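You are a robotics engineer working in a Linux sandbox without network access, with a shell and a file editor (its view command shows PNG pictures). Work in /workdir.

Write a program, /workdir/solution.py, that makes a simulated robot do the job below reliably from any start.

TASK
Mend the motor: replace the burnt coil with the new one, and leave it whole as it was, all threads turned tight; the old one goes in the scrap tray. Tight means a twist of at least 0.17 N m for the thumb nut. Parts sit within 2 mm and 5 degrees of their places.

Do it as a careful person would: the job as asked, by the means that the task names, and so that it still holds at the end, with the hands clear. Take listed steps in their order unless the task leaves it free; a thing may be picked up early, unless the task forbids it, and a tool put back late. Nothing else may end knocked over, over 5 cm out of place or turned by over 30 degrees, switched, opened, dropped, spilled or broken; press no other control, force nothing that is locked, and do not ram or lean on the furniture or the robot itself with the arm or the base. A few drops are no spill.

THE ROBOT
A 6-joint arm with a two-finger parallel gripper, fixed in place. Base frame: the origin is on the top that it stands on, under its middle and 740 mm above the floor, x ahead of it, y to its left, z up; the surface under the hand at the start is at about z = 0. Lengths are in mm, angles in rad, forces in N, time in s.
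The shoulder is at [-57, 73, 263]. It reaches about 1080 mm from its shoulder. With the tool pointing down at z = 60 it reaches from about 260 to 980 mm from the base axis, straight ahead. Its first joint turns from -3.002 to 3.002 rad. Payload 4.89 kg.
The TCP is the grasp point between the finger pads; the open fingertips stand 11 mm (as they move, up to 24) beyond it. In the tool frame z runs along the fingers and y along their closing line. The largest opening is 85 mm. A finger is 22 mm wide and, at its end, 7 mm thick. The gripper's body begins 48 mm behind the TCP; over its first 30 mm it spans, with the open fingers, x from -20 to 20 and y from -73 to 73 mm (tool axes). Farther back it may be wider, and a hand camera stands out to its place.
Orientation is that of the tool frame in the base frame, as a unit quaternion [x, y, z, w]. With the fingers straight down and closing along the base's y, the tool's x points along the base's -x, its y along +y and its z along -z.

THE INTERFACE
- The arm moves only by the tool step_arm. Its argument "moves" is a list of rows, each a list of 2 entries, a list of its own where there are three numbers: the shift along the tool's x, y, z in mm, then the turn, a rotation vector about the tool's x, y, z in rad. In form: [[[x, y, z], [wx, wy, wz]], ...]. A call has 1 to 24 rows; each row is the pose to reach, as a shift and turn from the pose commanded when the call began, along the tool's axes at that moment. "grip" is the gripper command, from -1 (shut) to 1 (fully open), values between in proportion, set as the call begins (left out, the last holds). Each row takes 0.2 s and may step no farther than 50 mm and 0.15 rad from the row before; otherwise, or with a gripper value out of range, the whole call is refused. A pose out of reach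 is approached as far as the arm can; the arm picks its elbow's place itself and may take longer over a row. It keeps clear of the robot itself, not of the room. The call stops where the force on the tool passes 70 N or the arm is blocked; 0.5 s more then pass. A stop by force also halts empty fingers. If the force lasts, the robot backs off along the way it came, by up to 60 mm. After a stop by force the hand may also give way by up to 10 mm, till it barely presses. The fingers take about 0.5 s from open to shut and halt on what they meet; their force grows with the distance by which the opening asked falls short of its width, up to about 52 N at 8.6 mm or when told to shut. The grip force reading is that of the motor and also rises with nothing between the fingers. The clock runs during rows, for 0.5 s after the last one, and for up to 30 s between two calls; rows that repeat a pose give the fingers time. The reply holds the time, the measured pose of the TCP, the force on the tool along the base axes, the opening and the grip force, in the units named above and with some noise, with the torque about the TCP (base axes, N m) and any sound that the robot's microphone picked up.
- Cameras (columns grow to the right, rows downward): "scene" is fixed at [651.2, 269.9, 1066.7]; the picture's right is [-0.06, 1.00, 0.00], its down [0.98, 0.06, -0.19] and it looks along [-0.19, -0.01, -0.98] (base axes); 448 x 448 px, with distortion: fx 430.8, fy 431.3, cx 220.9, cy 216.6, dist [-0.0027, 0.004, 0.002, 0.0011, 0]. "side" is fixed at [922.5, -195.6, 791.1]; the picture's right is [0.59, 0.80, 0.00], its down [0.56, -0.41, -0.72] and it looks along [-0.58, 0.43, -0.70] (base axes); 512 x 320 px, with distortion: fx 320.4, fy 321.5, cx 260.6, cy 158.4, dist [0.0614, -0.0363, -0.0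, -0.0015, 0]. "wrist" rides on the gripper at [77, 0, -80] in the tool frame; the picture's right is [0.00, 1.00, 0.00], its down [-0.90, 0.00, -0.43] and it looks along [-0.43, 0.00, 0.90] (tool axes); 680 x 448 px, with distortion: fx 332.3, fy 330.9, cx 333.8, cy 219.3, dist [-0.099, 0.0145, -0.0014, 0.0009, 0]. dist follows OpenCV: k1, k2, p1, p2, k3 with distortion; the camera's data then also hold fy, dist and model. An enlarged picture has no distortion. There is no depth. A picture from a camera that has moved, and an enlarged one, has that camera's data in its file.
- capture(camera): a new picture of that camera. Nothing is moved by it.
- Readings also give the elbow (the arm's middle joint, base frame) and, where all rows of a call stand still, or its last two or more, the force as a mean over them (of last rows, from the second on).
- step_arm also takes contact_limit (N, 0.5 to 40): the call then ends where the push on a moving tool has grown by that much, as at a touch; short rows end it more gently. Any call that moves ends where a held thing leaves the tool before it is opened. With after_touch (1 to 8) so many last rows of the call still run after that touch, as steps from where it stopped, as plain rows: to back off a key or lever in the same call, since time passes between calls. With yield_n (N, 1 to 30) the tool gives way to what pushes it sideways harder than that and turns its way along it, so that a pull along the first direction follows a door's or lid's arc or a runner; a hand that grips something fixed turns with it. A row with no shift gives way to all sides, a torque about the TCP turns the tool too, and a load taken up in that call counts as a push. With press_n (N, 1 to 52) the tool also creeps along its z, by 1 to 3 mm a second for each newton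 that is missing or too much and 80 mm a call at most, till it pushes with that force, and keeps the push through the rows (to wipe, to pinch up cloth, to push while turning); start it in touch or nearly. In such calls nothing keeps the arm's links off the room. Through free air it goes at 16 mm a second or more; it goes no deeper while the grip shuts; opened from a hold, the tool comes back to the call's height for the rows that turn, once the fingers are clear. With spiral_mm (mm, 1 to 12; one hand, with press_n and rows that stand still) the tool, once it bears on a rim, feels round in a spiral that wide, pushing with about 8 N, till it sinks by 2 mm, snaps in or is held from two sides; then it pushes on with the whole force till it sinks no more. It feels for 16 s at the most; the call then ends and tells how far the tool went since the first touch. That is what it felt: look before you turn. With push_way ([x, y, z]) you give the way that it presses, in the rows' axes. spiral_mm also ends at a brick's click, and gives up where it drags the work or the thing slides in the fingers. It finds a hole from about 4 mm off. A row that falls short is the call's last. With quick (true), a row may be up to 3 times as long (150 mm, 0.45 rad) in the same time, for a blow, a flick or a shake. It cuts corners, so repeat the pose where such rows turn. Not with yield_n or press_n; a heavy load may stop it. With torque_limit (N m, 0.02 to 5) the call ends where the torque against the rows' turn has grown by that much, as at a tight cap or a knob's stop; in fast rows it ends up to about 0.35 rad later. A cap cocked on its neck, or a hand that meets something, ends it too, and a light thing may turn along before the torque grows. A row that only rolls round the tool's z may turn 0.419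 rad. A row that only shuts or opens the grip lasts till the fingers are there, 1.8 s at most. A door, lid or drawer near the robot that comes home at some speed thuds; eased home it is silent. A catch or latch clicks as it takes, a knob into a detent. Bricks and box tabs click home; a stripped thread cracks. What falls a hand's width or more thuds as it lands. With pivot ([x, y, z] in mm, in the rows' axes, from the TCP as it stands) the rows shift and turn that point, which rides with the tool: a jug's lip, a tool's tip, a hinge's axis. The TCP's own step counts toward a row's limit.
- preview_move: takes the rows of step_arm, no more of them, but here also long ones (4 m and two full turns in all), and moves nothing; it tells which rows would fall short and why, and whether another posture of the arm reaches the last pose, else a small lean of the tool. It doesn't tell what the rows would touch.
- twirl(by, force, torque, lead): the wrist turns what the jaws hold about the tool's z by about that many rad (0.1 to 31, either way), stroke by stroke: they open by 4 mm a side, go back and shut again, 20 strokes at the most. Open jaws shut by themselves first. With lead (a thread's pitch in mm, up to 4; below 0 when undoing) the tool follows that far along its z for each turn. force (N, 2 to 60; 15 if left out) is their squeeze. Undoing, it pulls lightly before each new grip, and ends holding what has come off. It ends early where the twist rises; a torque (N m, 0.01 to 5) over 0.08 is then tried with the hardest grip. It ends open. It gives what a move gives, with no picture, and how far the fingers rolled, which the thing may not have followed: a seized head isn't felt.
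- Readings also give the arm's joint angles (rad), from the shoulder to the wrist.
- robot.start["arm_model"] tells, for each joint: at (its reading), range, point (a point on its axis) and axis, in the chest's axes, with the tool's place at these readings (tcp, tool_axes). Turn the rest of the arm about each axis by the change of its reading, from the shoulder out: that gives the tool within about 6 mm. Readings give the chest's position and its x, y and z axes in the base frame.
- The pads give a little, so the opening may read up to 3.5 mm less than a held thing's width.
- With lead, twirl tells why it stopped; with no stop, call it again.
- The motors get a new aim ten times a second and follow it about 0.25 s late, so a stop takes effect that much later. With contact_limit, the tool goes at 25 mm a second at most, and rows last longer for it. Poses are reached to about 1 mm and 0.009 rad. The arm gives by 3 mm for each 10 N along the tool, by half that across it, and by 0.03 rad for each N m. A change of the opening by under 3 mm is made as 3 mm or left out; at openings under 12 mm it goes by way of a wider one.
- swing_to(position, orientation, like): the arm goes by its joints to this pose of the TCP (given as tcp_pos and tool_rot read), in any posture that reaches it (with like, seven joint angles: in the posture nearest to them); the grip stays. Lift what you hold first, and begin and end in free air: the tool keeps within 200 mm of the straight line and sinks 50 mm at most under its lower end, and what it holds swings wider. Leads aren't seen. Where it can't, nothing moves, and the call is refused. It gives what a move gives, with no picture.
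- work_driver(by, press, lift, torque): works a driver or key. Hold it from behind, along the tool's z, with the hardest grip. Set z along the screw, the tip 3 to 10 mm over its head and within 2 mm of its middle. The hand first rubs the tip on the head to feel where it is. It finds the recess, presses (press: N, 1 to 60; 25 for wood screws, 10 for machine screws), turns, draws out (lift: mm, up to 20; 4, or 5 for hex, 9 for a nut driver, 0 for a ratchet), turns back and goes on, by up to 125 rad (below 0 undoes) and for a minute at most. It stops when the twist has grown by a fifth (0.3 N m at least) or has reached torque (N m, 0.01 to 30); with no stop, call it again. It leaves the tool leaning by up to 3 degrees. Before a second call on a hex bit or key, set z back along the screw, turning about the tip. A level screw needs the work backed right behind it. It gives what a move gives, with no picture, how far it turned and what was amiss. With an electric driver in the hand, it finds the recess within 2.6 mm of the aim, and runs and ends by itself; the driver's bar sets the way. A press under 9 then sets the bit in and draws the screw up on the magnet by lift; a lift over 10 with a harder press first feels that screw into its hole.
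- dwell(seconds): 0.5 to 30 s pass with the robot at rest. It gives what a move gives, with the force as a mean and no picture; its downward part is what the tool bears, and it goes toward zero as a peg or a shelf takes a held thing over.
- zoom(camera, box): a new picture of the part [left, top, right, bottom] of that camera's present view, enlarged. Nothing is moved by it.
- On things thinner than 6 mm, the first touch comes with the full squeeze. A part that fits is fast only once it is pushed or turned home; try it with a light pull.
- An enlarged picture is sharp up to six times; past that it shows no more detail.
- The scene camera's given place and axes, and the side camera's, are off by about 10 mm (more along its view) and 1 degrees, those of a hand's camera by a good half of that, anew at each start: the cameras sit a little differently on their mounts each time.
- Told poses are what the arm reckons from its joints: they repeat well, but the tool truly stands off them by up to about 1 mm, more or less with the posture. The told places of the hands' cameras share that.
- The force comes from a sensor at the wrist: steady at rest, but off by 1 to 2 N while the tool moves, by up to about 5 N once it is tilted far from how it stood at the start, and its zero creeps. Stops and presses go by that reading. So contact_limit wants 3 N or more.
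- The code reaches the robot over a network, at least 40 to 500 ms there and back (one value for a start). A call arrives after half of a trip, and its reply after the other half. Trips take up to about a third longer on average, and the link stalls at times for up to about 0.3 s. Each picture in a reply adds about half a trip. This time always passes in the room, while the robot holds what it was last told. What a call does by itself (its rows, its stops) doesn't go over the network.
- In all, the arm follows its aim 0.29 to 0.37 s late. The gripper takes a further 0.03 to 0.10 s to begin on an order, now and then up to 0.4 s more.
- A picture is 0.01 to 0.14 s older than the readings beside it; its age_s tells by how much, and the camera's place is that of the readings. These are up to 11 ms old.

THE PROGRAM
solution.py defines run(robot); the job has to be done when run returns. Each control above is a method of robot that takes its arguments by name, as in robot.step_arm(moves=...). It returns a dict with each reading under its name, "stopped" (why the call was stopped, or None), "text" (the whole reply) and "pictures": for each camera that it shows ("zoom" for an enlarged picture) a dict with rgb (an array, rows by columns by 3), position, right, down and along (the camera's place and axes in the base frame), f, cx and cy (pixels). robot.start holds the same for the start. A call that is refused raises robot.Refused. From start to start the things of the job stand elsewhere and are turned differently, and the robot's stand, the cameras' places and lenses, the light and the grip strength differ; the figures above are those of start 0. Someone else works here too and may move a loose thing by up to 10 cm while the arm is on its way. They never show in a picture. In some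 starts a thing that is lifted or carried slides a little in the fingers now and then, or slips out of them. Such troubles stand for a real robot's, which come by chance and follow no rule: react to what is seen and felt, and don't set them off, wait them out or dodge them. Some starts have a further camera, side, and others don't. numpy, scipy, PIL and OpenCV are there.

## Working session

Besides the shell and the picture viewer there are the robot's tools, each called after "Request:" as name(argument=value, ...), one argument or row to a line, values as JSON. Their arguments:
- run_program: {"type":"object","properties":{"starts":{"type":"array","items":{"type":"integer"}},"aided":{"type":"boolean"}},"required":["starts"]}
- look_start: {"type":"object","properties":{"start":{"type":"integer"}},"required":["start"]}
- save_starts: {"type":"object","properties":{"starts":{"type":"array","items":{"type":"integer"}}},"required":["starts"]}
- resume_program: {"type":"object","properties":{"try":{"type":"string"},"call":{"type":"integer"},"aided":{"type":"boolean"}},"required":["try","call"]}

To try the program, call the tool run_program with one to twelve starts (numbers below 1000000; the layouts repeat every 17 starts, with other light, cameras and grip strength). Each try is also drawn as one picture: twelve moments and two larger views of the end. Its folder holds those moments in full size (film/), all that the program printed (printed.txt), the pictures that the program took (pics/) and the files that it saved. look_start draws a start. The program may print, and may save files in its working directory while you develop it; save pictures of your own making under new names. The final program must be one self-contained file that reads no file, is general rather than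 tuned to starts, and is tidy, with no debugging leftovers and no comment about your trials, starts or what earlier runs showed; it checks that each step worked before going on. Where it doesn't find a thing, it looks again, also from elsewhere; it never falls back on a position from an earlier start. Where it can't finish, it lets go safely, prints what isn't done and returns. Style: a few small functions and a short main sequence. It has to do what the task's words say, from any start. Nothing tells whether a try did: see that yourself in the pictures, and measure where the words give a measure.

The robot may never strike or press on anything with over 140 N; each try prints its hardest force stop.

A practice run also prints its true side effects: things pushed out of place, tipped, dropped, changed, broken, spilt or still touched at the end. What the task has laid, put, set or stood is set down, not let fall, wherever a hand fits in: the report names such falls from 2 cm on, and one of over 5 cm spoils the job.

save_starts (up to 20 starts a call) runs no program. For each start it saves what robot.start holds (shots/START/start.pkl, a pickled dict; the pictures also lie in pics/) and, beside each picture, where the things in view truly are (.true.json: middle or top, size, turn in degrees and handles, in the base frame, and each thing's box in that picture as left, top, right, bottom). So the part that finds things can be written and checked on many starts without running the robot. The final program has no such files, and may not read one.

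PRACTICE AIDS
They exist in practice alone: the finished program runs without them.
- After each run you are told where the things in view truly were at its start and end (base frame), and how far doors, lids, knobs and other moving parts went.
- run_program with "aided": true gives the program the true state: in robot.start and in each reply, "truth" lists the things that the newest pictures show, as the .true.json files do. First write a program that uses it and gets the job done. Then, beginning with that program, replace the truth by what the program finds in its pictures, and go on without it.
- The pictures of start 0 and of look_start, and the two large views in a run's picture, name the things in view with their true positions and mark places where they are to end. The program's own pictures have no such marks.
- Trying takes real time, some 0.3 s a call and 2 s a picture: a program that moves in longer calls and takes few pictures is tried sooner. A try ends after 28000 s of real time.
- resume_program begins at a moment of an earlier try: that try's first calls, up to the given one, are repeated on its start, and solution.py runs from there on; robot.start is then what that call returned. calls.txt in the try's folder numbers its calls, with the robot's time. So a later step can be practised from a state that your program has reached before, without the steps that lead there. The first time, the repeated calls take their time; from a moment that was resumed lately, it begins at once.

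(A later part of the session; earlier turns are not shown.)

Request:
run_program(
  starts=[0],
  aided=true,
)

```text
start 0: the program ran to its end; ended at 86 s after 92 calls; force stops 0; side effects: none; picture: runs/018_start0/film.png
truly, at the start (base frame, mm): new coil middle [461.0, 218.0, 20.0], turned 20.0 degrees; motor cover middle [300.0, 200.0, 81.0], turned 0.0 degrees; thumb nut middle [254.0, 200.0, 93.0], turned 0.0 degrees; thumb nut middle [346.0, 200.0, 93.0], turned 0.0 degrees; fan propeller middle [299.0, 214.0, 134.0], turned 0.0 degrees; burnt coil middle [300.0, 200.0, 58.0], turned 0.0 degrees; motor scrap top [699.0, 188.0, 4.0], turned -34.0 degrees; fan motor leaflet middle [252.0, 496.0, 133.0], turned -10.0 degrees
truly, at the end (base frame, mm): motor rotor middle [300.0, 200.0, 86.0], turned 0.0 degrees; new coil middle [461.0, 218.0, 20.0], turned 20.0 degrees; motor cover middle [300.0, 200.0, 81.0], turned 0.0 degrees; thumb nut middle [254.0, 200.0, 93.0], turned 0.0 degrees; thumb nut middle [346.0, 200.0, 93.0], turned 0.0 degrees; fan propeller middle [378.0, 4.0, 18.0], turned 0.0 degrees; burnt coil middle [300.0, 200.0, 58.0], turned 0.0 degrees; motor scrap top [699.0, 188.0, 4.0], turned -34.0 degrees; washer rest middle [660.0, -40.0, 7.0], turned -9.0 degrees; pivot block middle [160.0, -120.0, 15.0], turned -14.0 degrees; rotor stand middle [490.0, 310.0, 8.0], turned 0.0 degrees; scrap tray middle [699.0, 188.0, 13.0], turned -34.0 degrees
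```

```bash
cd /workdir; cat runs/018*/moves.txt; cut -c1-100 runs/018*/reach.txt | awk '{k=$1" "$2; if ($5=="every" && !(k in s)) {s[k]=1; print}}'
```

```text
move [520. -20. 380.] err [ 0.   0.  -0.5] [0.32 0.16 0.16] F [0.6, -0.2, 0.3] w 85.2 t 4.0 False
move [300. 200. 300.] err [-0.3 -0.5 -0.2] [0.   0.   0.16] F [-0.1, -0.3, -0.6] w 85.2 t 7.5 False
move [300. 200. 300.] err [-0.1 -0.7  0. ] [-0.    0.16 -0.08] F [0.8, 0.0, 0.2] w 85.2 t 14.9 False
move [360.  70. 360.] err [ 0.2 -0.1 -0.5] [-0.    0.16 -0.08] F [-0.4, 0.5, -0.4] w 85.2 t 17.2 False
move [360.  70. 360.] err [0.3 0.3 0.4] [ 0.   -0.11  0.23] F [0.6, 0.0, -0.1] w 85.2 t 21.4 False
move [461. 218. 220.] err [-0.3 -0.3 -0.2] [-0.11  0.    0.11] F [0.3, -0.5, 0.0] w 85.2 t 24.1 False
move [461. 218. 130.] err [ 0.2 -0.1 -0.4] [ 0.   -0.11  0.11] F [0.4, -1.0, 0.2] w 85.2 t 25.6 False
move [461. 218. 220.] err [0.3 0.1 0.6] [ 0.   -0.11  0.11] F [-0.1, -0.3, -0.2] w 85.2 t 27.7 False
move [300. 200. 220.] err [-0.2  0.3 -0.4] [ 0.   -0.11  0.11] F [0.5, 0.3, -0.5] w 60.4 t 29.7 False
move [300. 200. 185.] err [ 0.  -0.4 -0.1] [ 0.   -0.11  0.11] F [0.0, -0.7, 0.2] w 60.4 t 31.0 False
move [300.  200.  158.5] err [0.4 0.5 0. ] [ 0.   -0.11  0.11] F [0.3, -0.2, 0.1] w 60.4 t 33.5 False
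move [300. 200. 190.] err [0.  0.4 0.5] [ 0.   -0.11 -0.23] F [0.4, -0.5, -1.1] w 33.6 t 37.9 False
move [380. -10. 190.] err [-0.6 -0.2 -0.3] [ 0.   -0.11 -0.23] F [0.9, 0.0, -1.0] w 33.6 t 40.4 False
move [380. -10.  55.] err [-0.3 -0.1  0.6] [ 0.   -0.11 -0.23] F [0.1, -0.2, -0.2] w 33.6 t 42.1 False
move [380. -10.  38.] err [-0.2  0.   4.7] [ 0.   -0.11 -0.23] F [1.3, -0.2, -0.2] w 33.6 t 45.7 stopped in row 12: the force on the tool changed by as much as was asked; the commanded pose now lies on the row's line, as far along as the tool got
move [380. -10. 190.] err [-0.1  0.  -0.1] [-0.11  0.23  0.34] F [0.4, -1.1, 0.0] w 85.2 t 49.1 False
move [300. 130. 260.] err [-0.2 -0.7  0.4] [-0.11  0.11  0.34] F [0.6, -0.1, 0.0] w 85.2 t 51.5 False
move [300. 270. 260.] err [-0.2  0.2  0.2] [-0.11  0.23  0.34] F [0.1, -0.2, 0.3] w 85.2 t 53.8 False
move [300. 200. 175.] err [0.2 0.2 0.6] [-0.08 -0.08  0.16] F [0.6, -0.5, 0.0] w 85.2 t 57.8 False
move [300. 200. 175.] err [ 0.5 -0.3  0.3] [-0.    0.16  0.16] F [0.5, 0.0, -0.2] w 85.2 t 65.2 False
move [300. 200. 175.] err [-0.4 -0.2 -0.2] [ 0.   -0.11  0.23] F [1.0, -0.7, 0.1] w 85.2 t 69.4 False
move [450.   0. 300.] err [-0.2 -0.7 -0.7] [0.   0.   0.11] F [0.0, -0.6, -0.5] w 85.2 t 72.3 False
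54 0 0 340 every row is in reach
30 0.2 0 290 every row is in reach
```

Request:
run_program(
  starts=[2,4,5,7,9,13,16,23],
  aided=true,
)

```text
start 2: the program ran to its end; ended at 59 s after 41 calls; force stops 0; side effects: none; picture: runs/019_start2/film.png
truly, at the start (base frame, mm): new coil middle [558.0, 229.0, 20.0], turned 166.0 degrees; motor cover middle [400.0, 200.0, 81.0], turned 0.0 degrees; thumb nut middle [354.0, 200.0, 93.0], turned 0.0 degrees; thumb nut middle [446.0, 200.0, 93.0], turned 0.0 degrees; fan propeller middle [399.0, 214.0, 134.0], turned 0.0 degrees; burnt coil middle [400.0, 200.0, 58.0], turned 0.0 degrees; motor scrap top [695.0, 152.0, 4.0], turned 11.0 degrees; rotor stand middle [590.0, 310.0, 8.0], turned 0.0 degrees
truly, at the end (base frame, mm): motor rotor middle [400.0, 200.0, 86.0], turned 0.0 degrees; new coil middle [558.0, 229.0, 20.0], turned 166.0 degrees; motor cover middle [400.0, 200.0, 81.0], turned 0.0 degrees; thumb nut middle [354.0, 200.0, 93.0], turned 0.0 degrees; thumb nut middle [446.0, 200.0, 93.0], turned 0.0 degrees; fan propeller middle [379.0, 5.0, 18.0], turned 0.0 degrees; burnt coil middle [400.0, 200.0, 58.0], turned 0.0 degrees; motor scrap top [695.0, 152.0, 4.0], turned 11.0 degrees; rotor stand middle [590.0, 310.0, 8.0], turned 0.0 degrees; fan motor leaflet middle [333.0, 497.0, 133.0], turned 14.0 degrees; scrap tray middle [695.0, 152.0, 13.0], turned 11.0 degrees

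start 4: the program ran to its end; ended at 61 s after 41 calls; force stops 0; side effects: none; picture: runs/019_start4/film.png
truly, at the start (base frame, mm): new coil middle [616.0, 170.0, 20.0], turned -91.0 degrees; motor cover middle [400.0, 250.0, 81.0], turned 0.0 degrees; thumb nut middle [354.0, 250.0, 93.0], turned 0.0 degrees; thumb nut middle [446.0, 250.0, 93.0], turned 0.0 degrees; fan propeller middle [399.0, 264.0, 134.0], turned 0.0 degrees; burnt coil middle [400.0, 250.0, 58.0], turned 0.0 degrees; motor scrap top [785.0, 293.0, 4.0], turned 8.0 degrees; rotor stand middle [590.0, 360.0, 8.0], turned 0.0 degrees; scrap tray middle [785.0, 293.0, 13.0], turned 8.0 degrees; washer rest middle [760.0, 10.0, 7.0], turned -9.0 degrees
truly, at the end (base frame, mm): motor rotor middle [400.0, 250.0, 86.0], turned 0.0 degrees; new coil middle [616.0, 170.0, 20.0], turned -91.0 degrees; motor cover middle [400.0, 250.0, 81.0], turned 0.0 degrees; thumb nut middle [354.0, 250.0, 93.0], turned 0.0 degrees; thumb nut middle [446.0, 250.0, 93.0], turned 0.0 degrees; fan propeller middle [379.0, 54.0, 18.0], turned 0.0 degrees; burnt coil middle [400.0, 250.0, 58.0], turned 0.0 degrees; motor scrap top [785.0, 293.0, 4.0], turned 8.0 degrees; rotor stand middle [590.0, 360.0, 8.0], turned 0.0 degrees; fan motor leaflet middle [349.0, 547.0, 133.0], turned 6.0 degrees; pivot block middle [260.0, -70.0, 15.0], turned -14.0 degrees; scrap tray middle [785.0, 293.0, 13.0], turned 8.0 degrees

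start 5: the program ran to its end; ended at 72 s after 41 calls; force stops 0; side effects: none; picture: runs/019_start5/film.png
truly, at the start (base frame, mm): new coil middle [599.0, 79.0, 20.0], turned -1.0 degrees; motor cover middle [400.0, 250.0, 81.0], turned 0.0 degrees; thumb nut middle [354.0, 250.0, 93.0], turned 0.0 degrees; thumb nut middle [446.0, 250.0, 93.0], turned 0.0 degrees; fan propeller middle [399.0, 264.0, 134.0], turned 0.0 degrees; burnt coil middle [400.0, 250.0, 58.0], turned 0.0 degrees; motor scrap top [595.0, 202.0, 4.0], turned 0.0 degrees; fan motor leaflet middle [282.0, 503.0, 133.0], turned 12.0 degrees
truly, at the end (base frame, mm): motor rotor middle [400.0, 250.0, 86.0], turned 0.0 degrees; new coil middle [599.0, 79.0, 20.0], turned -1.0 degrees; motor cover middle [400.0, 250.0, 81.0], turned 0.0 degrees; thumb nut middle [354.0, 250.0, 93.0], turned 0.0 degrees; thumb nut middle [446.0, 250.0, 93.0], turned 0.0 degrees; fan propeller middle [380.0, 54.0, 18.0], turned 1.0 degrees; burnt coil middle [400.0, 250.0, 58.0], turned 0.0 degrees; motor scrap top [595.0, 202.0, 4.0], turned 0.0 degrees; scrap tray middle [595.0, 202.0, 13.0], turned 0.0 degrees; rotor stand middle [590.0, 360.0, 8.0], turned 0.0 degrees; fan motor leaflet middle [282.0, 503.0, 133.0], turned 12.0 degrees; pivot block middle [260.0, -70.0, 15.0], turned -14.0 degrees

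start 7: the program ran to its end; ended at 60 s after 41 calls; force stops 0; side effects: none; picture: runs/019_start7/film.png
truly, at the start (base frame, mm): new coil middle [532.0, 238.0, 20.0], turned 112.0 degrees; motor cover middle [450.0, 100.0, 81.0], turned 0.0 degrees; thumb nut middle [404.0, 100.0, 93.0], turned 0.0 degrees; thumb nut middle [496.0, 100.0, 93.0], turned 0.0 degrees; fan propeller middle [449.0, 114.0, 134.0], turned 0.0 degrees; burnt coil middle [450.0, 100.0, 58.0], turned 0.0 degrees; motor scrap top [752.0, 57.0, 4.0], turned -7.0 degrees; fan motor leaflet middle [452.0, 401.0, 133.0], turned -3.0 degrees
truly, at the end (base frame, mm): motor rotor middle [450.0, 100.0, 86.0], turned 0.0 degrees; new coil middle [532.0, 238.0, 20.0], turned 112.0 degrees; motor cover middle [450.0, 100.0, 81.0], turned 0.0 degrees; thumb nut middle [404.0, 100.0, 93.0], turned 0.0 degrees; thumb nut middle [496.0, 100.0, 93.0], turned 0.0 degrees; fan propeller middle [430.0, -96.0, 18.0], turned 0.0 degrees; motor scrap top [752.0, 57.0, 4.0], turned -7.0 degrees; rotor stand middle [640.0, 210.0, 8.0], turned 0.0 degrees; fan motor leaflet middle [452.0, 401.0, 133.0], turned -3.0 degrees; scrap tray middle [752.0, 57.0, 13.0], turned -7.0 degrees; pivot block middle [310.0, -220.0, 15.0], turned -14.0 degrees

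start 9: the program ran to its end; ended at 65 s after 41 calls; force stops 0; side effects: none; picture: runs/019_start9/film.png
truly, at the start (base frame, mm): new coil middle [610.0, 62.0, 20.0], turned 176.0 degrees; motor cover middle [400.0, 200.0, 81.0], turned 0.0 degrees; thumb nut middle [354.0, 200.0, 93.0], turned 0.0 degrees; thumb nut middle [446.0, 200.0, 93.0], turned 0.0 degrees; fan propeller middle [399.0, 214.0, 134.0], turned 0.0 degrees; burnt coil middle [400.0, 200.0, 58.0], turned 0.0 degrees; motor scrap top [784.0, 310.0, 4.0], turned 18.0 degrees; fan motor leaflet middle [396.0, 551.0, 133.0], turned 1.0 degrees
truly, at the end (base frame, mm): motor rotor middle [400.0, 200.0, 86.0], turned 0.0 degrees; new coil middle [610.0, 62.0, 20.0], turned 176.0 degrees; motor cover middle [400.0, 200.0, 81.0], turned 0.0 degrees; thumb nut middle [354.0, 200.0, 93.0], turned 0.0 degrees; thumb nut middle [446.0, 200.0, 93.0], turned 0.0 degrees; fan propeller middle [379.0, 4.0, 18.0], turned 0.0 degrees; motor scrap top [784.0, 310.0, 4.0], turned 18.0 degrees; rotor stand middle [590.0, 310.0, 8.0], turned 0.0 degrees; fan motor leaflet middle [396.0, 551.0, 133.0], turned 1.0 degrees; pivot block middle [260.0, -120.0, 15.0], turned -14.0 degrees; scrap tray middle [784.0, 310.0, 13.0], turned 18.0 degrees

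start 13: the program ran to its end; ended at 64 s after 41 calls; force stops 0; side effects: none; picture: runs/019_start13/film.png
truly, at the start (base frame, mm): new coil middle [512.0, 58.0, 20.0], turned -63.0 degrees; motor cover middle [350.0, 250.0, 81.0], turned 0.0 degrees; thumb nut middle [304.0, 250.0, 93.0], turned 0.0 degrees; thumb nut middle [396.0, 250.0, 93.0], turned 0.0 degrees; fan propeller middle [349.0, 264.0, 134.0], turned 0.0 degrees; motor scrap top [614.0, 185.0, 4.0], turned -177.0 degrees; rotor stand middle [540.0, 360.0, 8.0], turned 0.0 degrees; fan motor leaflet middle [277.0, 560.0, 133.0], turned 11.0 degrees; scrap tray middle [614.0, 185.0, 13.0], turned -177.0 degrees
truly, at the end (base frame, mm): motor rotor middle [350.0, 250.0, 86.0], turned 0.0 degrees; new coil middle [512.0, 58.0, 20.0], turned -63.0 degrees; motor cover middle [350.0, 250.0, 81.0], turned 0.0 degrees; thumb nut middle [304.0, 250.0, 93.0], turned 0.0 degrees; thumb nut middle [396.0, 250.0, 93.0], turned 0.0 degrees; fan propeller middle [379.0, 54.0, 18.0], turned 0.0 degrees; motor scrap top [614.0, 185.0, 4.0], turned -177.0 degrees; rotor stand middle [540.0, 360.0, 8.0], turned 0.0 degrees; scrap tray middle [614.0, 185.0, 13.0], turned -177.0 degrees; fan motor leaflet middle [277.0, 560.0, 133.0], turned 11.0 degrees; pivot block middle [210.0, -70.0, 15.0], turned -14.0 degrees

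start 16: the program ran to its end; ended at 64 s after 41 calls; force stops 0; side effects: none; picture: runs/019_start16/film.png
truly, at the start (base frame, mm): new coil middle [642.0, 225.0, 20.0], turned -114.0 degrees; motor cover middle [498.0, 201.0, 81.0], turned 0.0 degrees; thumb nut middle [452.0, 201.0, 93.0], turned 0.0 degrees; thumb nut middle [544.0, 201.0, 93.0], turned 0.0 degrees; fan propeller middle [497.0, 215.0, 134.0], turned 0.0 degrees; burnt coil middle [498.0, 201.0, 58.0], turned 0.0 degrees; motor scrap top [844.0, 321.0, 4.0], turned 15.0 degrees; pivot block middle [358.0, -119.0, 15.0], turned -14.0 degrees
truly, at the end (base frame, mm): motor rotor middle [498.0, 201.0, 86.0], turned 0.0 degrees; new coil middle [642.0, 225.0, 20.0], turned -114.0 degrees; motor cover middle [498.0, 201.0, 81.0], turned 0.0 degrees; thumb nut middle [452.0, 201.0, 93.0], turned 0.0 degrees; thumb nut middle [544.0, 201.0, 93.0], turned 0.0 degrees; fan propeller middle [477.0, 5.0, 18.0], turned 0.0 degrees; burnt coil middle [498.0, 201.0, 58.0], turned 0.0 degrees; motor scrap top [844.0, 321.0, 4.0], turned 15.0 degrees; rotor stand middle [688.0, 311.0, 8.0], turned 0.0 degrees; fan motor leaflet middle [437.0, 480.0, 133.0], turned 8.0 degrees; pivot block middle [358.0, -119.0, 15.0], turned -14.0 degrees; scrap tray middle [844.0, 321.0, 13.0], turned 15.0 degrees

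start 23: the program ran to its end; ended at 59 s after 41 calls; force stops 0; side effects: none; picture: runs/019_start23/film.png
truly, at the start (base frame, mm): new coil middle [616.0, 134.0, 20.0], turned 125.0 degrees; motor cover middle [450.0, 150.0, 81.0], turned 0.0 degrees; thumb nut middle [404.0, 150.0, 93.0], turned 0.0 degrees; thumb nut middle [496.0, 150.0, 93.0], turned 0.0 degrees; fan propeller middle [449.0, 164.0, 134.0], turned 0.0 degrees; burnt coil middle [450.0, 150.0, 58.0], turned 0.0 degrees; motor scrap top [799.0, 277.0, 4.0], turned -11.0 degrees; rotor stand middle [640.0, 260.0, 8.0], turned 0.0 degrees; fan motor leaflet middle [364.0, 459.0, 133.0], turned -13.0 degrees
truly, at the end (base frame, mm): motor rotor middle [450.0, 150.0, 86.0], turned 0.0 degrees; new coil middle [616.0, 134.0, 20.0], turned 125.0 degrees; motor cover middle [450.0, 150.0, 81.0], turned 0.0 degrees; thumb nut middle [404.0, 150.0, 93.0], turned 0.0 degrees; thumb nut middle [496.0, 150.0, 93.0], turned 0.0 degrees; fan propeller middle [429.0, -46.0, 18.0], turned 0.0 degrees; burnt coil middle [450.0, 150.0, 58.0], turned 0.0 degrees; motor scrap top [799.0, 277.0, 4.0], turned -11.0 degrees; rotor stand middle [640.0, 260.0, 8.0], turned 0.0 degrees; fan motor leaflet middle [364.0, 459.0, 133.0], turned -13.0 degrees; pivot block middle [310.0, -170.0, 15.0], turned -14.0 degrees; scrap tray middle [799.0, 277.0, 13.0], turned -11.0 degrees
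```

```bash
cd /workdir; python3 - <<'E'
import pickle,glob,cv2,numpy as np
L=[pickle.load(open(f,'rb')) for f in sorted(glob.glob('runs/01[89]*/log.pkl'))]
def m(names,out,sc=0.6,cols=4):
    ims=[cv2.resize(l[n]['pictures']['wrist']['rgb'][...,::-1],None,fx=sc,fy=sc,interpolation=cv2.INTER_AREA) for l in L for n in names]
    while len(ims)%cols: ims.append(ims[0]*0)
    cv2.imwrite(out,np.vstack([np.hstack(ims[i:i+cols]) for i in range(0,len(ims),cols)]))
m(['lookout','park0'],'v/a.png')
E
```

```text
(no output)
```

View /workdir/v/a.png

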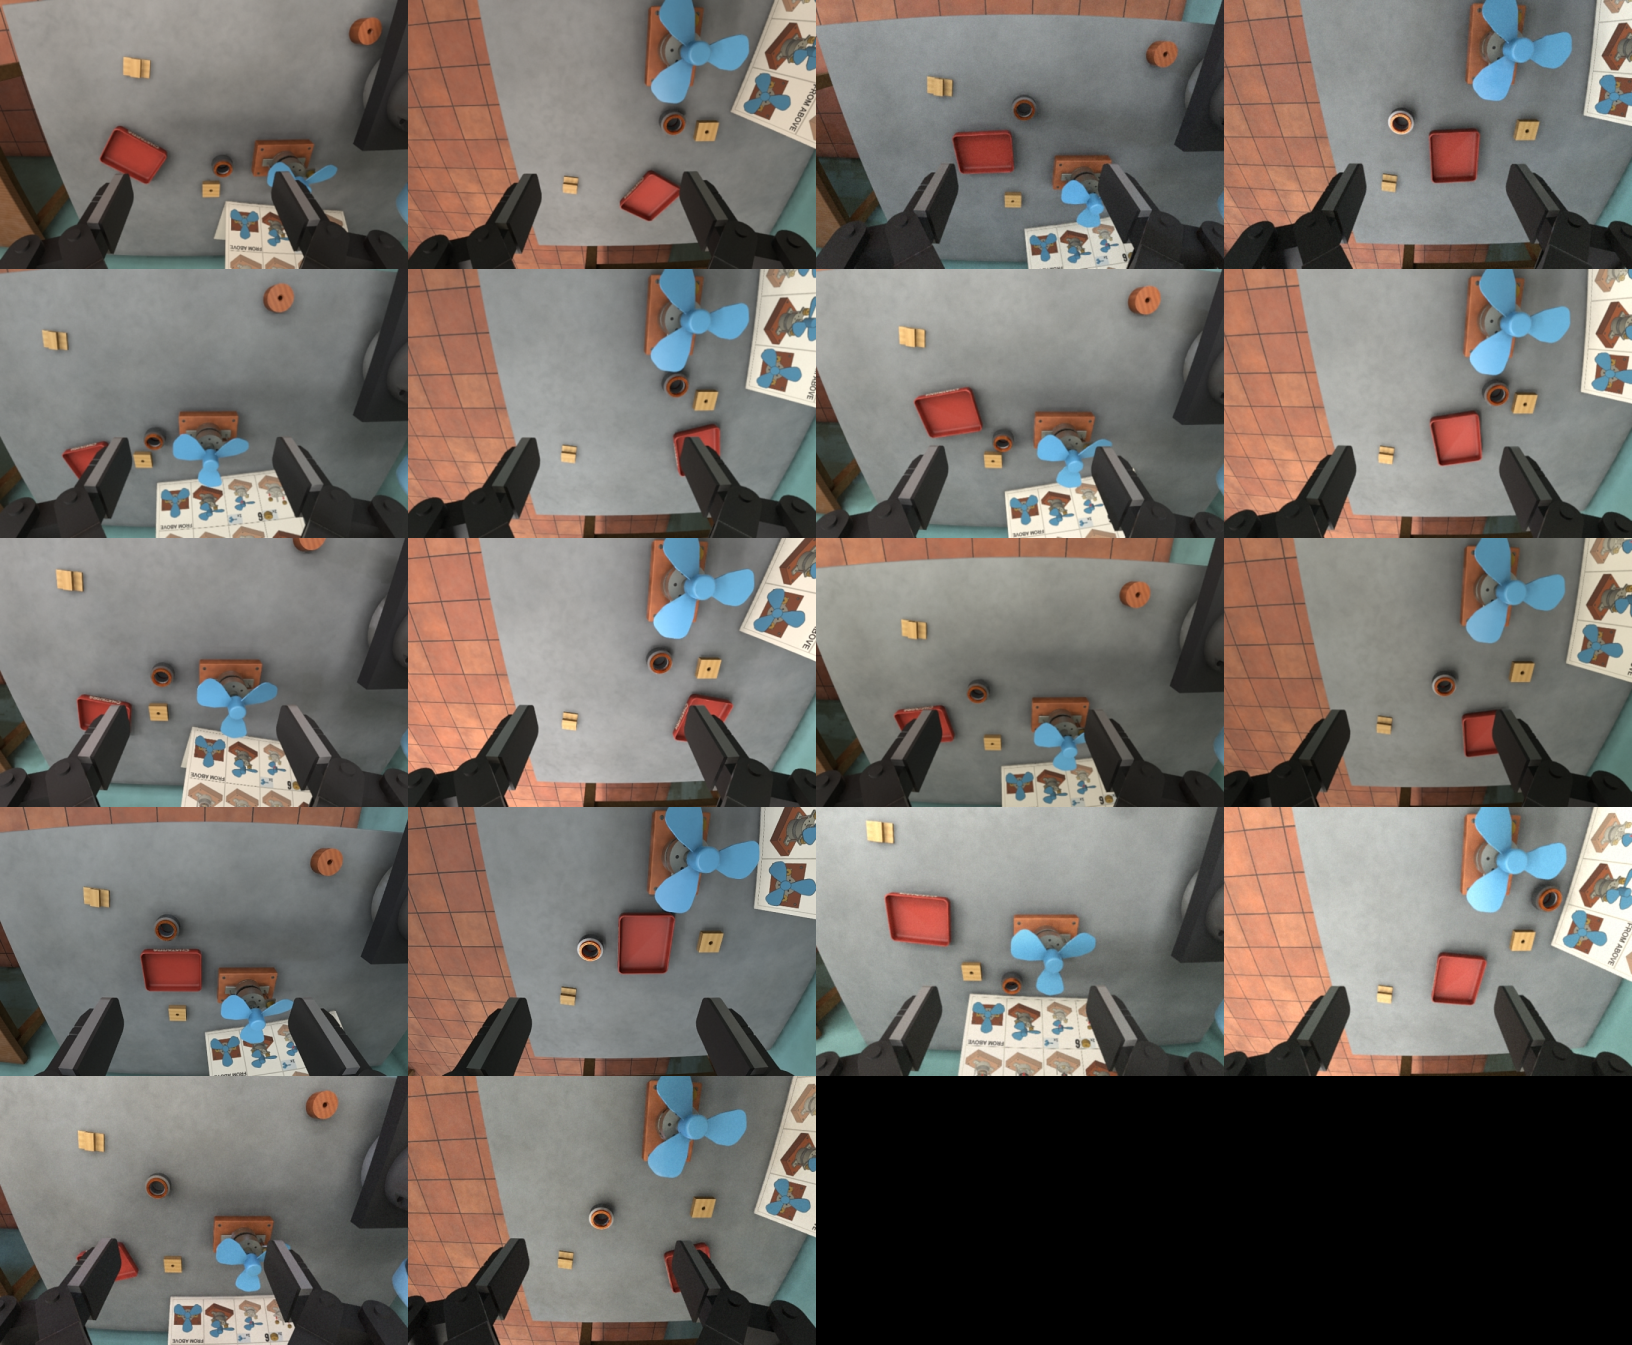

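```bash
cd /workdir; cat > dev/data.py <<'E'
import pickle,glob,cv2,numpy as np
FILES=sorted(glob.glob('/workdir/runs/01[89]*/log.pkl'))
L=[pickle.load(open(f,'rb')) for f in FILES]
def grid(ims,out,cols):
    H=max(i.shape[0] for i in ims); W=max(i.shape[1] for i in ims)
    ims=[cv2.cvtColor(i,cv2.COLOR_GRAY2RGB) if i.ndim==2 else i for i in ims]
    ims=[np.pad(i,((0,H-i.shape[0]),(0,W-i.shape[1]),(0,0))) for i in ims]
    while len(ims)%cols: ims.append(ims[0]*0)
    cv2.imwrite(out,np.vstack([np.hstack(ims[i:i+cols]) for i in range(0,len(ims),cols)])[...,::-1])
def pic(l,n): return l[n]['pictures']['wrist']
def true(l,name):
    for r in l.values():
        for t in r['truth']:
            if t['name']==name: return np.array(t.get('centre') or t.get('top'),float)
E
python3 - <<'E'
import sys; sys.path.insert(0,'dev')
from data import *
ims=[]
for n,box in (('coil',(240,110,420,290)),('cal4',(200,40,470,310)),('prop_held',(120,0,560,440)),('prop+',(190,30,480,320))):
    for l in L[:8]:
        ims.append(cv2.resize(pic(l,n)['rgb'][box[1]:box[3],box[0]:box[2]],(220,220),interpolation=cv2.INTER_AREA))
grid(ims,'v/a.png',8)
E
```

```text
(no output)
```

View /workdir/v/a.png

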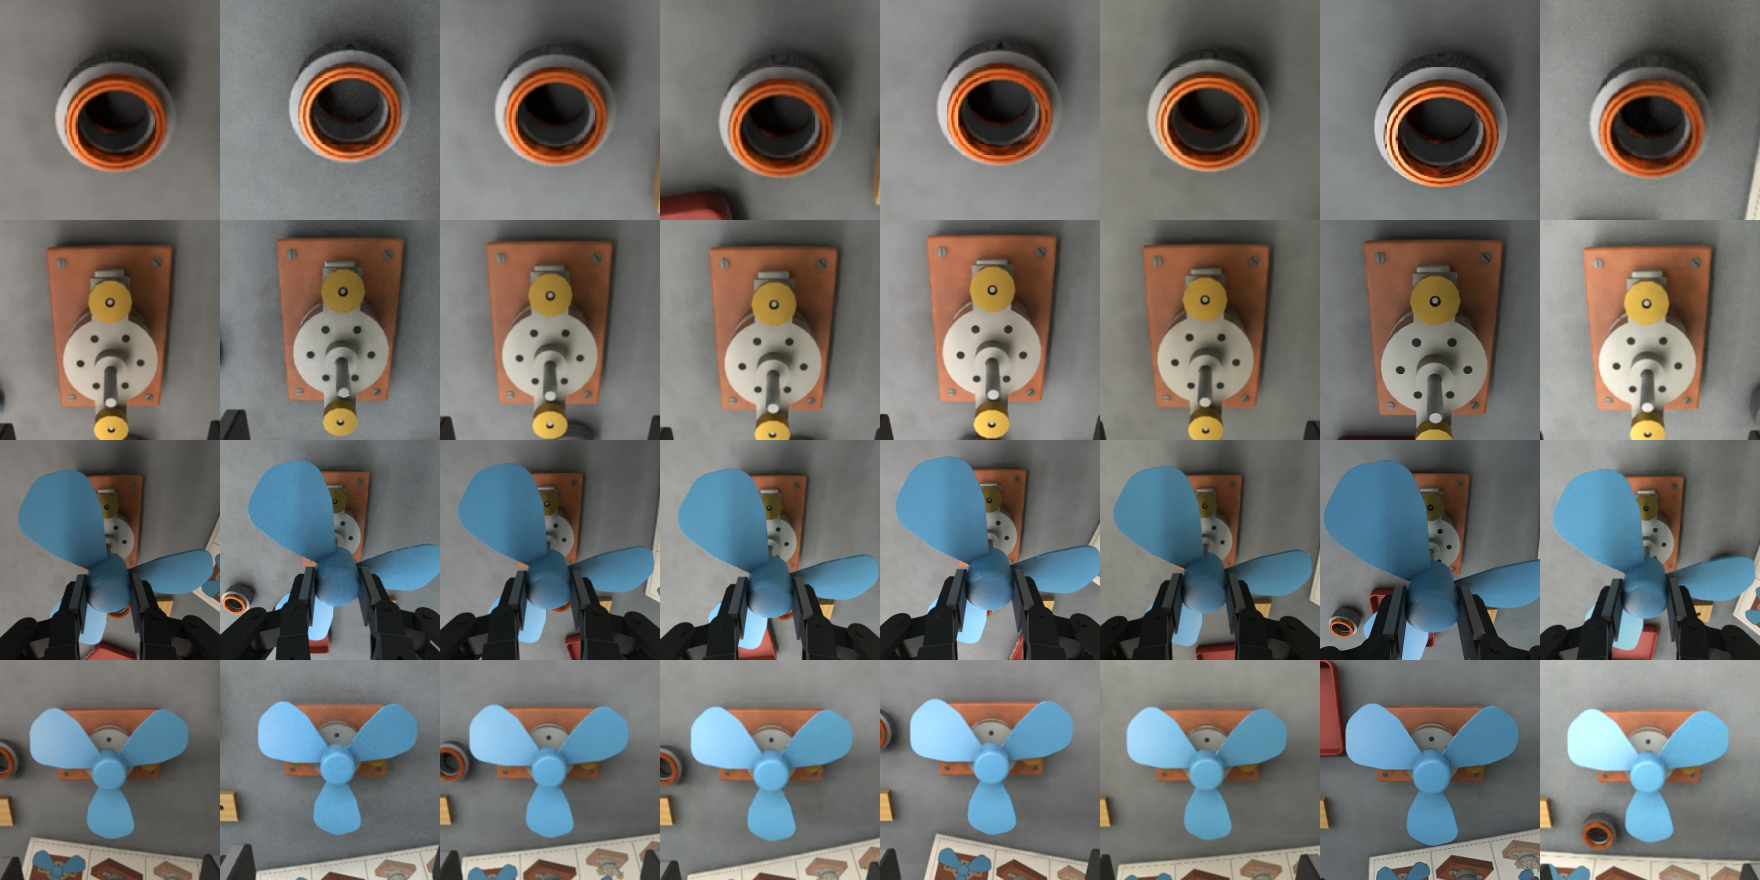

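```bash
cd /workdir; cat > dev/vis0.py <<'E'
import numpy as np, cv2
from scipy.spatial.transform import Rotation
from scipy.optimize import least_squares
from scipy.ndimage import map_coordinates
def turn(v): return Rotation.from_rotvec(v).as_matrix()
class Shot:
    def __init__(s, p, mount=np.zeros(6)):
        s.origin=np.array(p['position'],float); s.axes=np.array([p['right'],p['down'],p['along']],float)
        s.f=np.array([p['f'],p.get('fy',p['f'])]); s.c=np.array([p['cx'],p['cy']]); s.dist=np.array(p.get('dist',[0]*5),float)
        s.raw=p['rgb']; rgb=p['rgb'].astype(np.float32); hi,lo=rgb.max(2),rgb.min(2)
        s.white=np.median(rgb[(hi-lo<0.25*hi)&(hi>55)],0); s.rgb=rgb/s.white; s.mount=mount
    def project(s,P,mount=None):
        m=s.mount if mount is None else mount
        q=(P-s.origin)@s.axes.T@turn(m[3:]).T+m[:3]
        x,y=q[...,0]/q[...,2],q[...,1]/q[...,2]; r2=x*x+y*y; k1,k2,p1,p2,k3=s.dist
        k=1+r2*(k1+r2*(k2+r2*k3))
        return np.stack([x*k+2*p1*x*y+p2*(r2+2*x*x), y*k+p1*(r2+2*y*y)+2*p2*x*y],-1)*s.f+s.c
    def plane(s,o,u,v,half,res,img=None):
        t=np.arange(-half,half+1e-6,res); P=o+t[None,:,None]*np.array(u,float)+t[:,None,None]*np.array(v,float)
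        uv=s.project(P).astype(np.float32)
        return cv2.remap(s.raw if img is None else img,uv[...,0],uv[...,1],cv2.INTER_CUBIC)
E
cat > dev/cal.py <<'E'
import sys; sys.path.insert(0,'/workdir/dev')
from data import *; from vis0 import *
def spots(sh):
    g=sh.rgb.mean(2); bh=cv2.morphologyEx(g,cv2.MORPH_CLOSE,cv2.getStructuringElement(cv2.MORPH_ELLIPSE,(17,17)))
    d=1-g/bh; n,lab,st,cen=cv2.connectedComponentsWithStats((d>0.4).astype(np.uint8))
    out=[]
    for k in range(1,n):
        if 15<st[k,4]<200 and 0.6<st[k,2]/st[k,3]<1.7 and st[k,4]>0.55*st[k,2]*st[k,3]:
            m=cv2.dilate((lab==k).astype(np.uint8),np.ones((3,3)))*np.clip(d-0.15,0,1); yy,xx=np.nonzero(m); w=m[yy,xx]
            out.append([xx@w/w.sum(),yy@w/w.sum(),st[k,4]])
    return np.array(out)
A=np.radians(30+60*np.arange(6)); H=np.c_[np.cos(A),np.sin(A),0*A]
def calib(l,verbose=False):
    M=true(l,'motor cover')*[1,1,0]; S=[Shot(pic(l,'cal%d'%k)) for k in range(5)]; D=[]
    for sh in S:
        sp=spots(sh)[:,:2]; uv=sh.project(M+21*H+[0,0,85]); best=None
        for s in sp:
            for u in uv:
                if np.linalg.norm(s-u)>45: continue
                d=np.linalg.norm(uv[:,None]+s-u-sp[None],axis=2); sc=np.minimum(d.min(1),6).sum()
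                if best is None or sc<best[0]: best=(sc,d.argmin(1),d.min(1)<6)
        D.append((sp[best[1]],best[2]))
    def res(x):
        P=M+[x[6],x[7],85]+x[9]*H@turn([0,0,x[8]]).T
        return np.concatenate([(sh.project(P,x[:6])-d)[ok].ravel() for sh,(d,ok) in zip(S,D)])
    r=least_squares(res,np.r_[np.zeros(9),21],loss='soft_l1',f_scale=0.3,x_scale=[1,1,1,.003,.003,.003,1,1,.01,1])
    if verbose: print(r.x[:3].round(2),np.degrees(r.x[3:6]).round(2),'M',r.x[6:8].round(2),np.degrees(r.x[8]).round(2),'r',r.x[9].round(2),'rms',r.fun.std().round(2),len(r.fun)//2)
    return r.x[:6], M+[r.x[6],r.x[7],0]
if __name__=='__main__':
    C=[calib(l,True) for l in L]; pickle.dump(C,open('/workdir/dev/cal.pkl','wb'))
    l=L[4]; m,M=C[4]; ims=[]
    for n,z in (('cal4',85),('cal2',85),('cal4',101),('cal4',25)):
        ims.append(Shot(pic(l,n),m).plane(M+[0,0,z],[1,0,0],[0,-1,0],80,0.2))
    for im in ims:
        for k in range(0,801,50): cv2.line(im,(k,395),(k,405),(255,0,0)); cv2.line(im,(395,k),(405,k),(255,0,0))
    grid(ims,'/workdir/v/a.png',2)
E
python3 dev/cal.py
```

```text
[0.59 1.79 2.31] [ 0.19  0.   -0.82] M [0.12 0.51] 0.0 r 20.99 rms 0.07 26
[ 6.14 -3.62  1.09] [0.2  0.47 0.14] M [ 0.5  -0.27] -0.08 r 21.01 rms 0.15 27
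[ 1.99 -2.3   0.29] [-0.24 -0.51 -0.14] M [ 0.12 -0.6 ] 0.06 r 20.95 rms 0.07 26
[ 1.58  3.45 -2.72] [0.23 0.18 0.26] M [ 0.7  -0.05] -0.11 r 20.98 rms 0.1 26
[ 1.32 -2.01 -5.01] [0.53 0.13 0.18] M [-0.24  0.15] 0.11 r 20.95 rms 0.11 27
[-1.7 -0.9 -0.8] [-0.49 -0.22 -0.07] M [0.3 0.2] -0.1 r 21.0 rms 0.11 26
[  3.51   5.54 -18.85] [-0.09 -0.22  0.01] M [ 0.64 -0.39] -0.13 r 20.96 rms 0.15 21
[-1.6   3.61 -2.96] [-0.07  0.03 -0.29] M [-0.26 -0.14] -0.02 r 20.96 rms 0.08 26
[-3.11 -4.   -1.51] [ 0.14 -0.62  0.12] M [-0.19 -0.48] -0.12 r 21.0 rms 0.2 26
```

View /workdir/v/a.png

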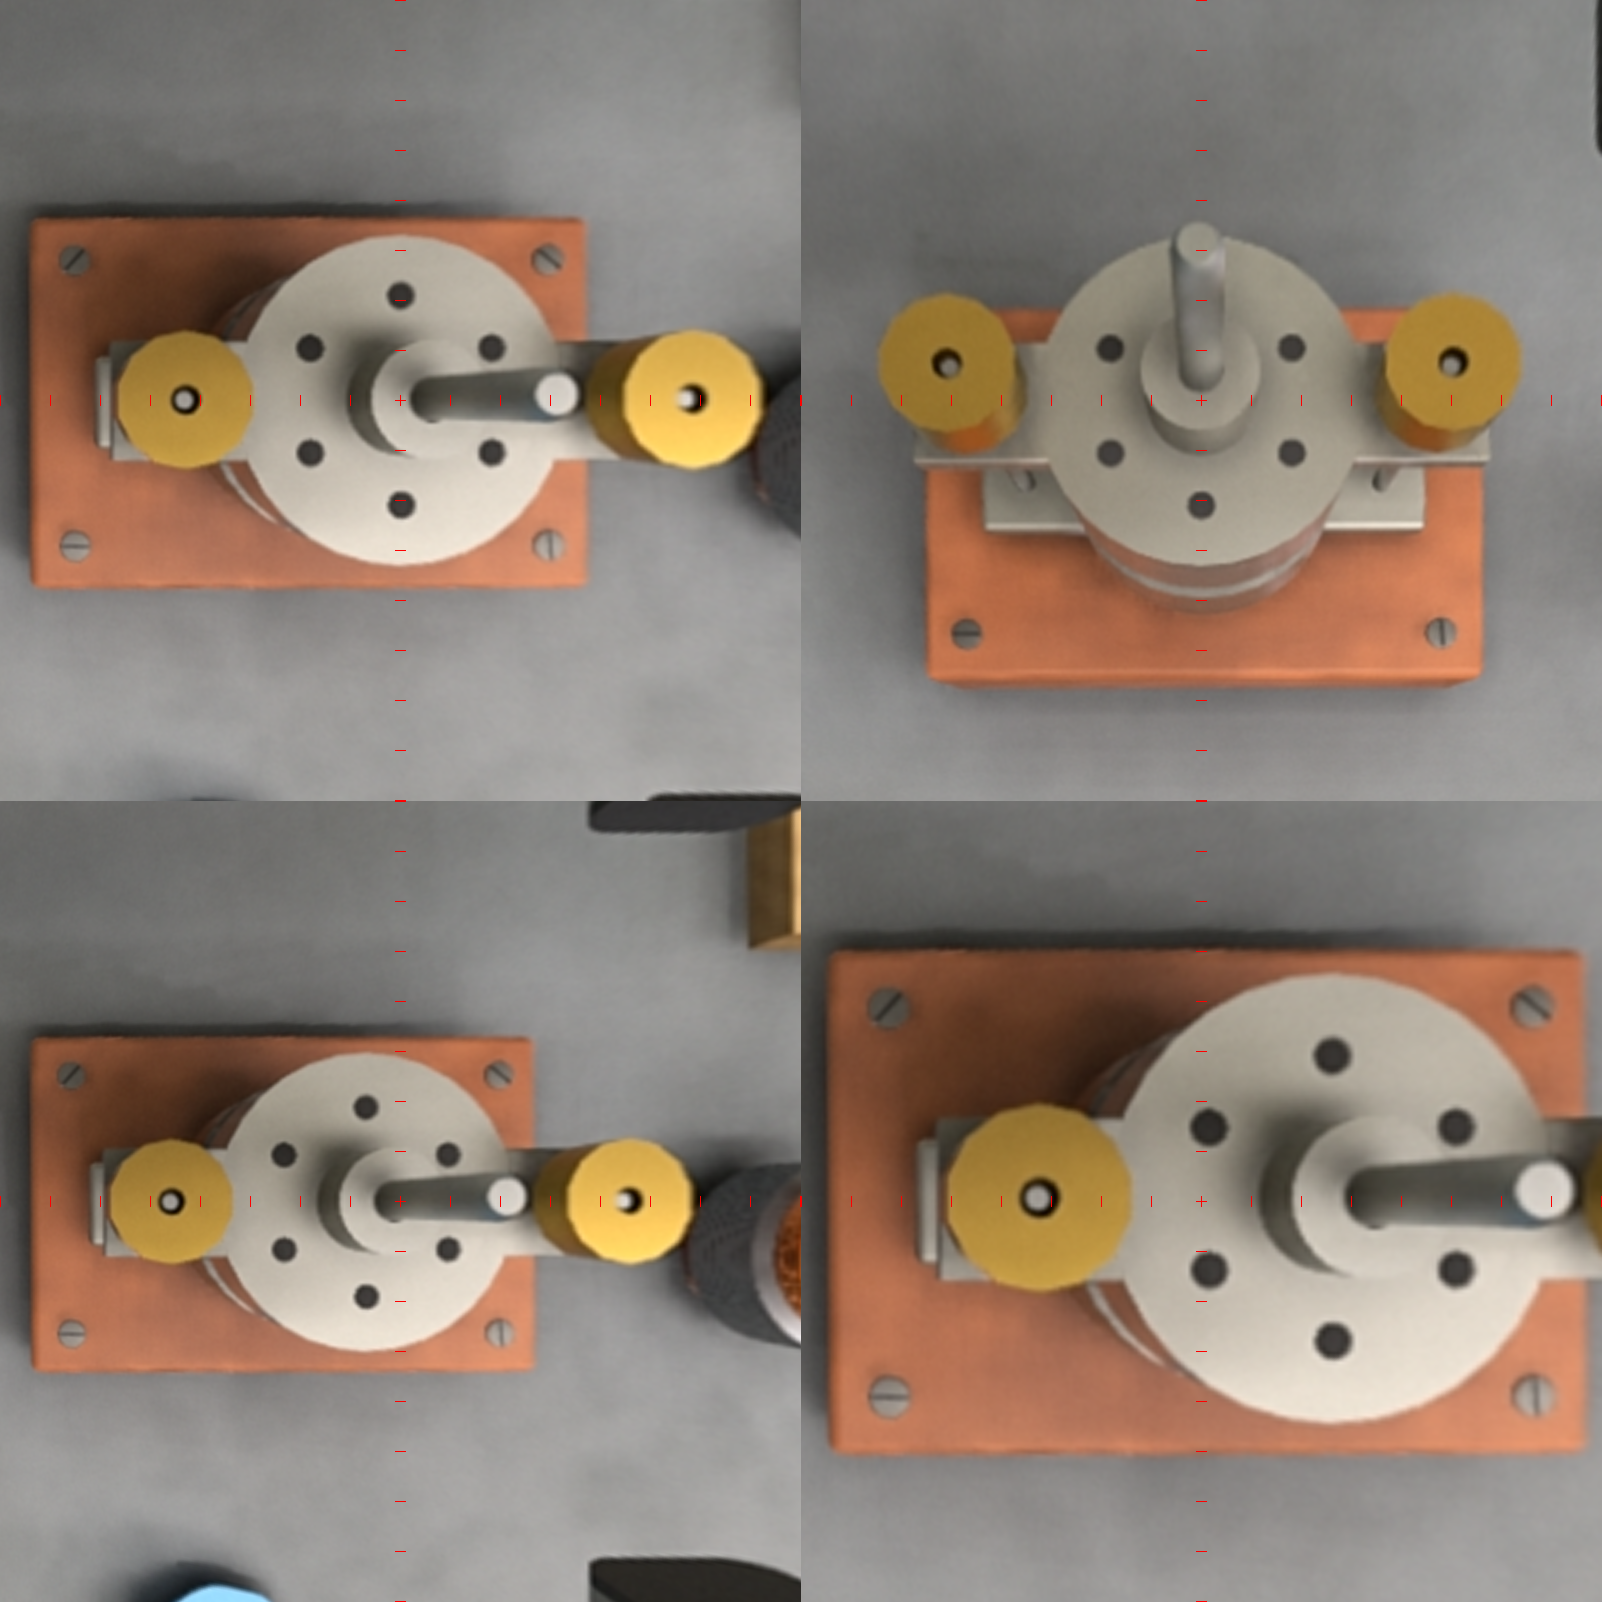

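```bash
cd /workdir; cat > dev/geo.py <<'E'
import sys; sys.path.insert(0,'/workdir/dev')
from data import *; from vis0 import *
C=pickle.load(open('/workdir/dev/cal.pkl','rb'))
def sdf(sh):
    b=cv2.resize(sh.rgb,None,fx=3,fy=3,interpolation=cv2.INTER_CUBIC)
    m=((b[...,2]-b[...,0])>0.3).astype(np.uint8)
    d=cv2.distanceTransform(1-m,cv2.DIST_L2,5)-cv2.distanceTransform(m,cv2.DIST_L2,5)
    return lambda uv: map_coordinates(d,[uv[:,1]*3+1,uv[:,0]*3+1],order=1,cval=0)/3
V=[]
for k in (0,2,3,4,8):
    l=L[k]; m,M=C[k]
    for n in ('prop+','prop-','park0'):
        sh=Shot(pic(l,n),m); V.append((sh,sdf(sh),M))
a=np.radians(np.arange(-160,161,10))
def blade(x):
    u=55+x[3:]*np.cos(a); v=x[3:]*np.sin(a)
    P=np.c_[u,v*np.cos(x[1]),x[0]+v*np.sin(x[1])+x[2]*(u-55)]
    return P
def res(x):
    P=blade(x); P=np.vstack([P@turn([0,0,t]).T for t in np.radians([90,210,330])])
    return np.concatenate([f(sh.project(P+M)) for sh,f,M in V])
r=least_squares(res,np.r_[127,0,0,np.full(len(a),27)],loss='cauchy',f_scale=1.0,diff_step=None,x_scale=np.r_[1,.03,.03,np.ones(len(a))],jac='3-point',max_nfev=60)
print(r.x[:3],np.degrees(r.x[1]),np.median(abs(r.fun))); 
print(np.c_[55+r.x[3:]*np.cos(a),r.x[3:]*np.sin(a)].round(1).tolist())
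l=L[4]; m,M=C[4]; ims=[]
ph=r.x[1]
for n,t in (('prop_grip',210),('prop+',330)):
    R=turn([0,0,np.radians(t)])
    ims.append(Shot(pic(l,n),m).plane(M+R@[50,0,r.x[0]],R@[1,0,0],R@[0,-np.cos(ph),-np.sin(ph)],50,0.2))
ims.append(Shot(pic(l,'prop-'),m).plane(M+[0,0,152],[1,0,0],[0,-1,0],50,0.2))
Cc=true(l,'new coil')*[1,1,0]
for z in (40,32,0): ims.append(Shot(pic(l,'coil'),m).plane(Cc+[0,0,z],[1,0,0],[0,-1,0],50,0.2))
for im in ims:
    for k in range(0,501,50): cv2.line(im,(k,245),(k,255),(255,0,0)); cv2.line(im,(245,k),(255,k),(255,0,0))
grid(ims,'/workdir/v/a.png',3)
E
python3 dev/geo.py
```

```text
[1.27728074e+02 2.82377118e-01 2.67412665e-02] 16.179017069186703 0.42673934
[[21.6, -12.1], [28.2, -15.5], [33.5, -18.0], [38.1, -20.2], [42.2, -22.2], [46.2, -24.1], [50.4, -25.9], [55.0, -26.8], [59.9, -27.6], [65.3, -28.3], [71.4, -28.4], [77.1, -26.3], [81.7, -22.4], [84.5, -17.0], [86.3, -11.4], [88.0, -5.8], [88.3, 0.0], [87.1, 5.7], [84.8, 10.8], [82.3, 15.8], [79.7, 20.7], [76.0, 25.1], [71.1, 28.0], [65.5, 28.9], [59.9, 28.1], [55.0, 26.7], [50.5, 25.3], [46.3, 23.9], [42.0, 22.6], [37.5, 20.8], [33.0, 18.4], [28.0, 15.6], [21.5, 12.2]]
```

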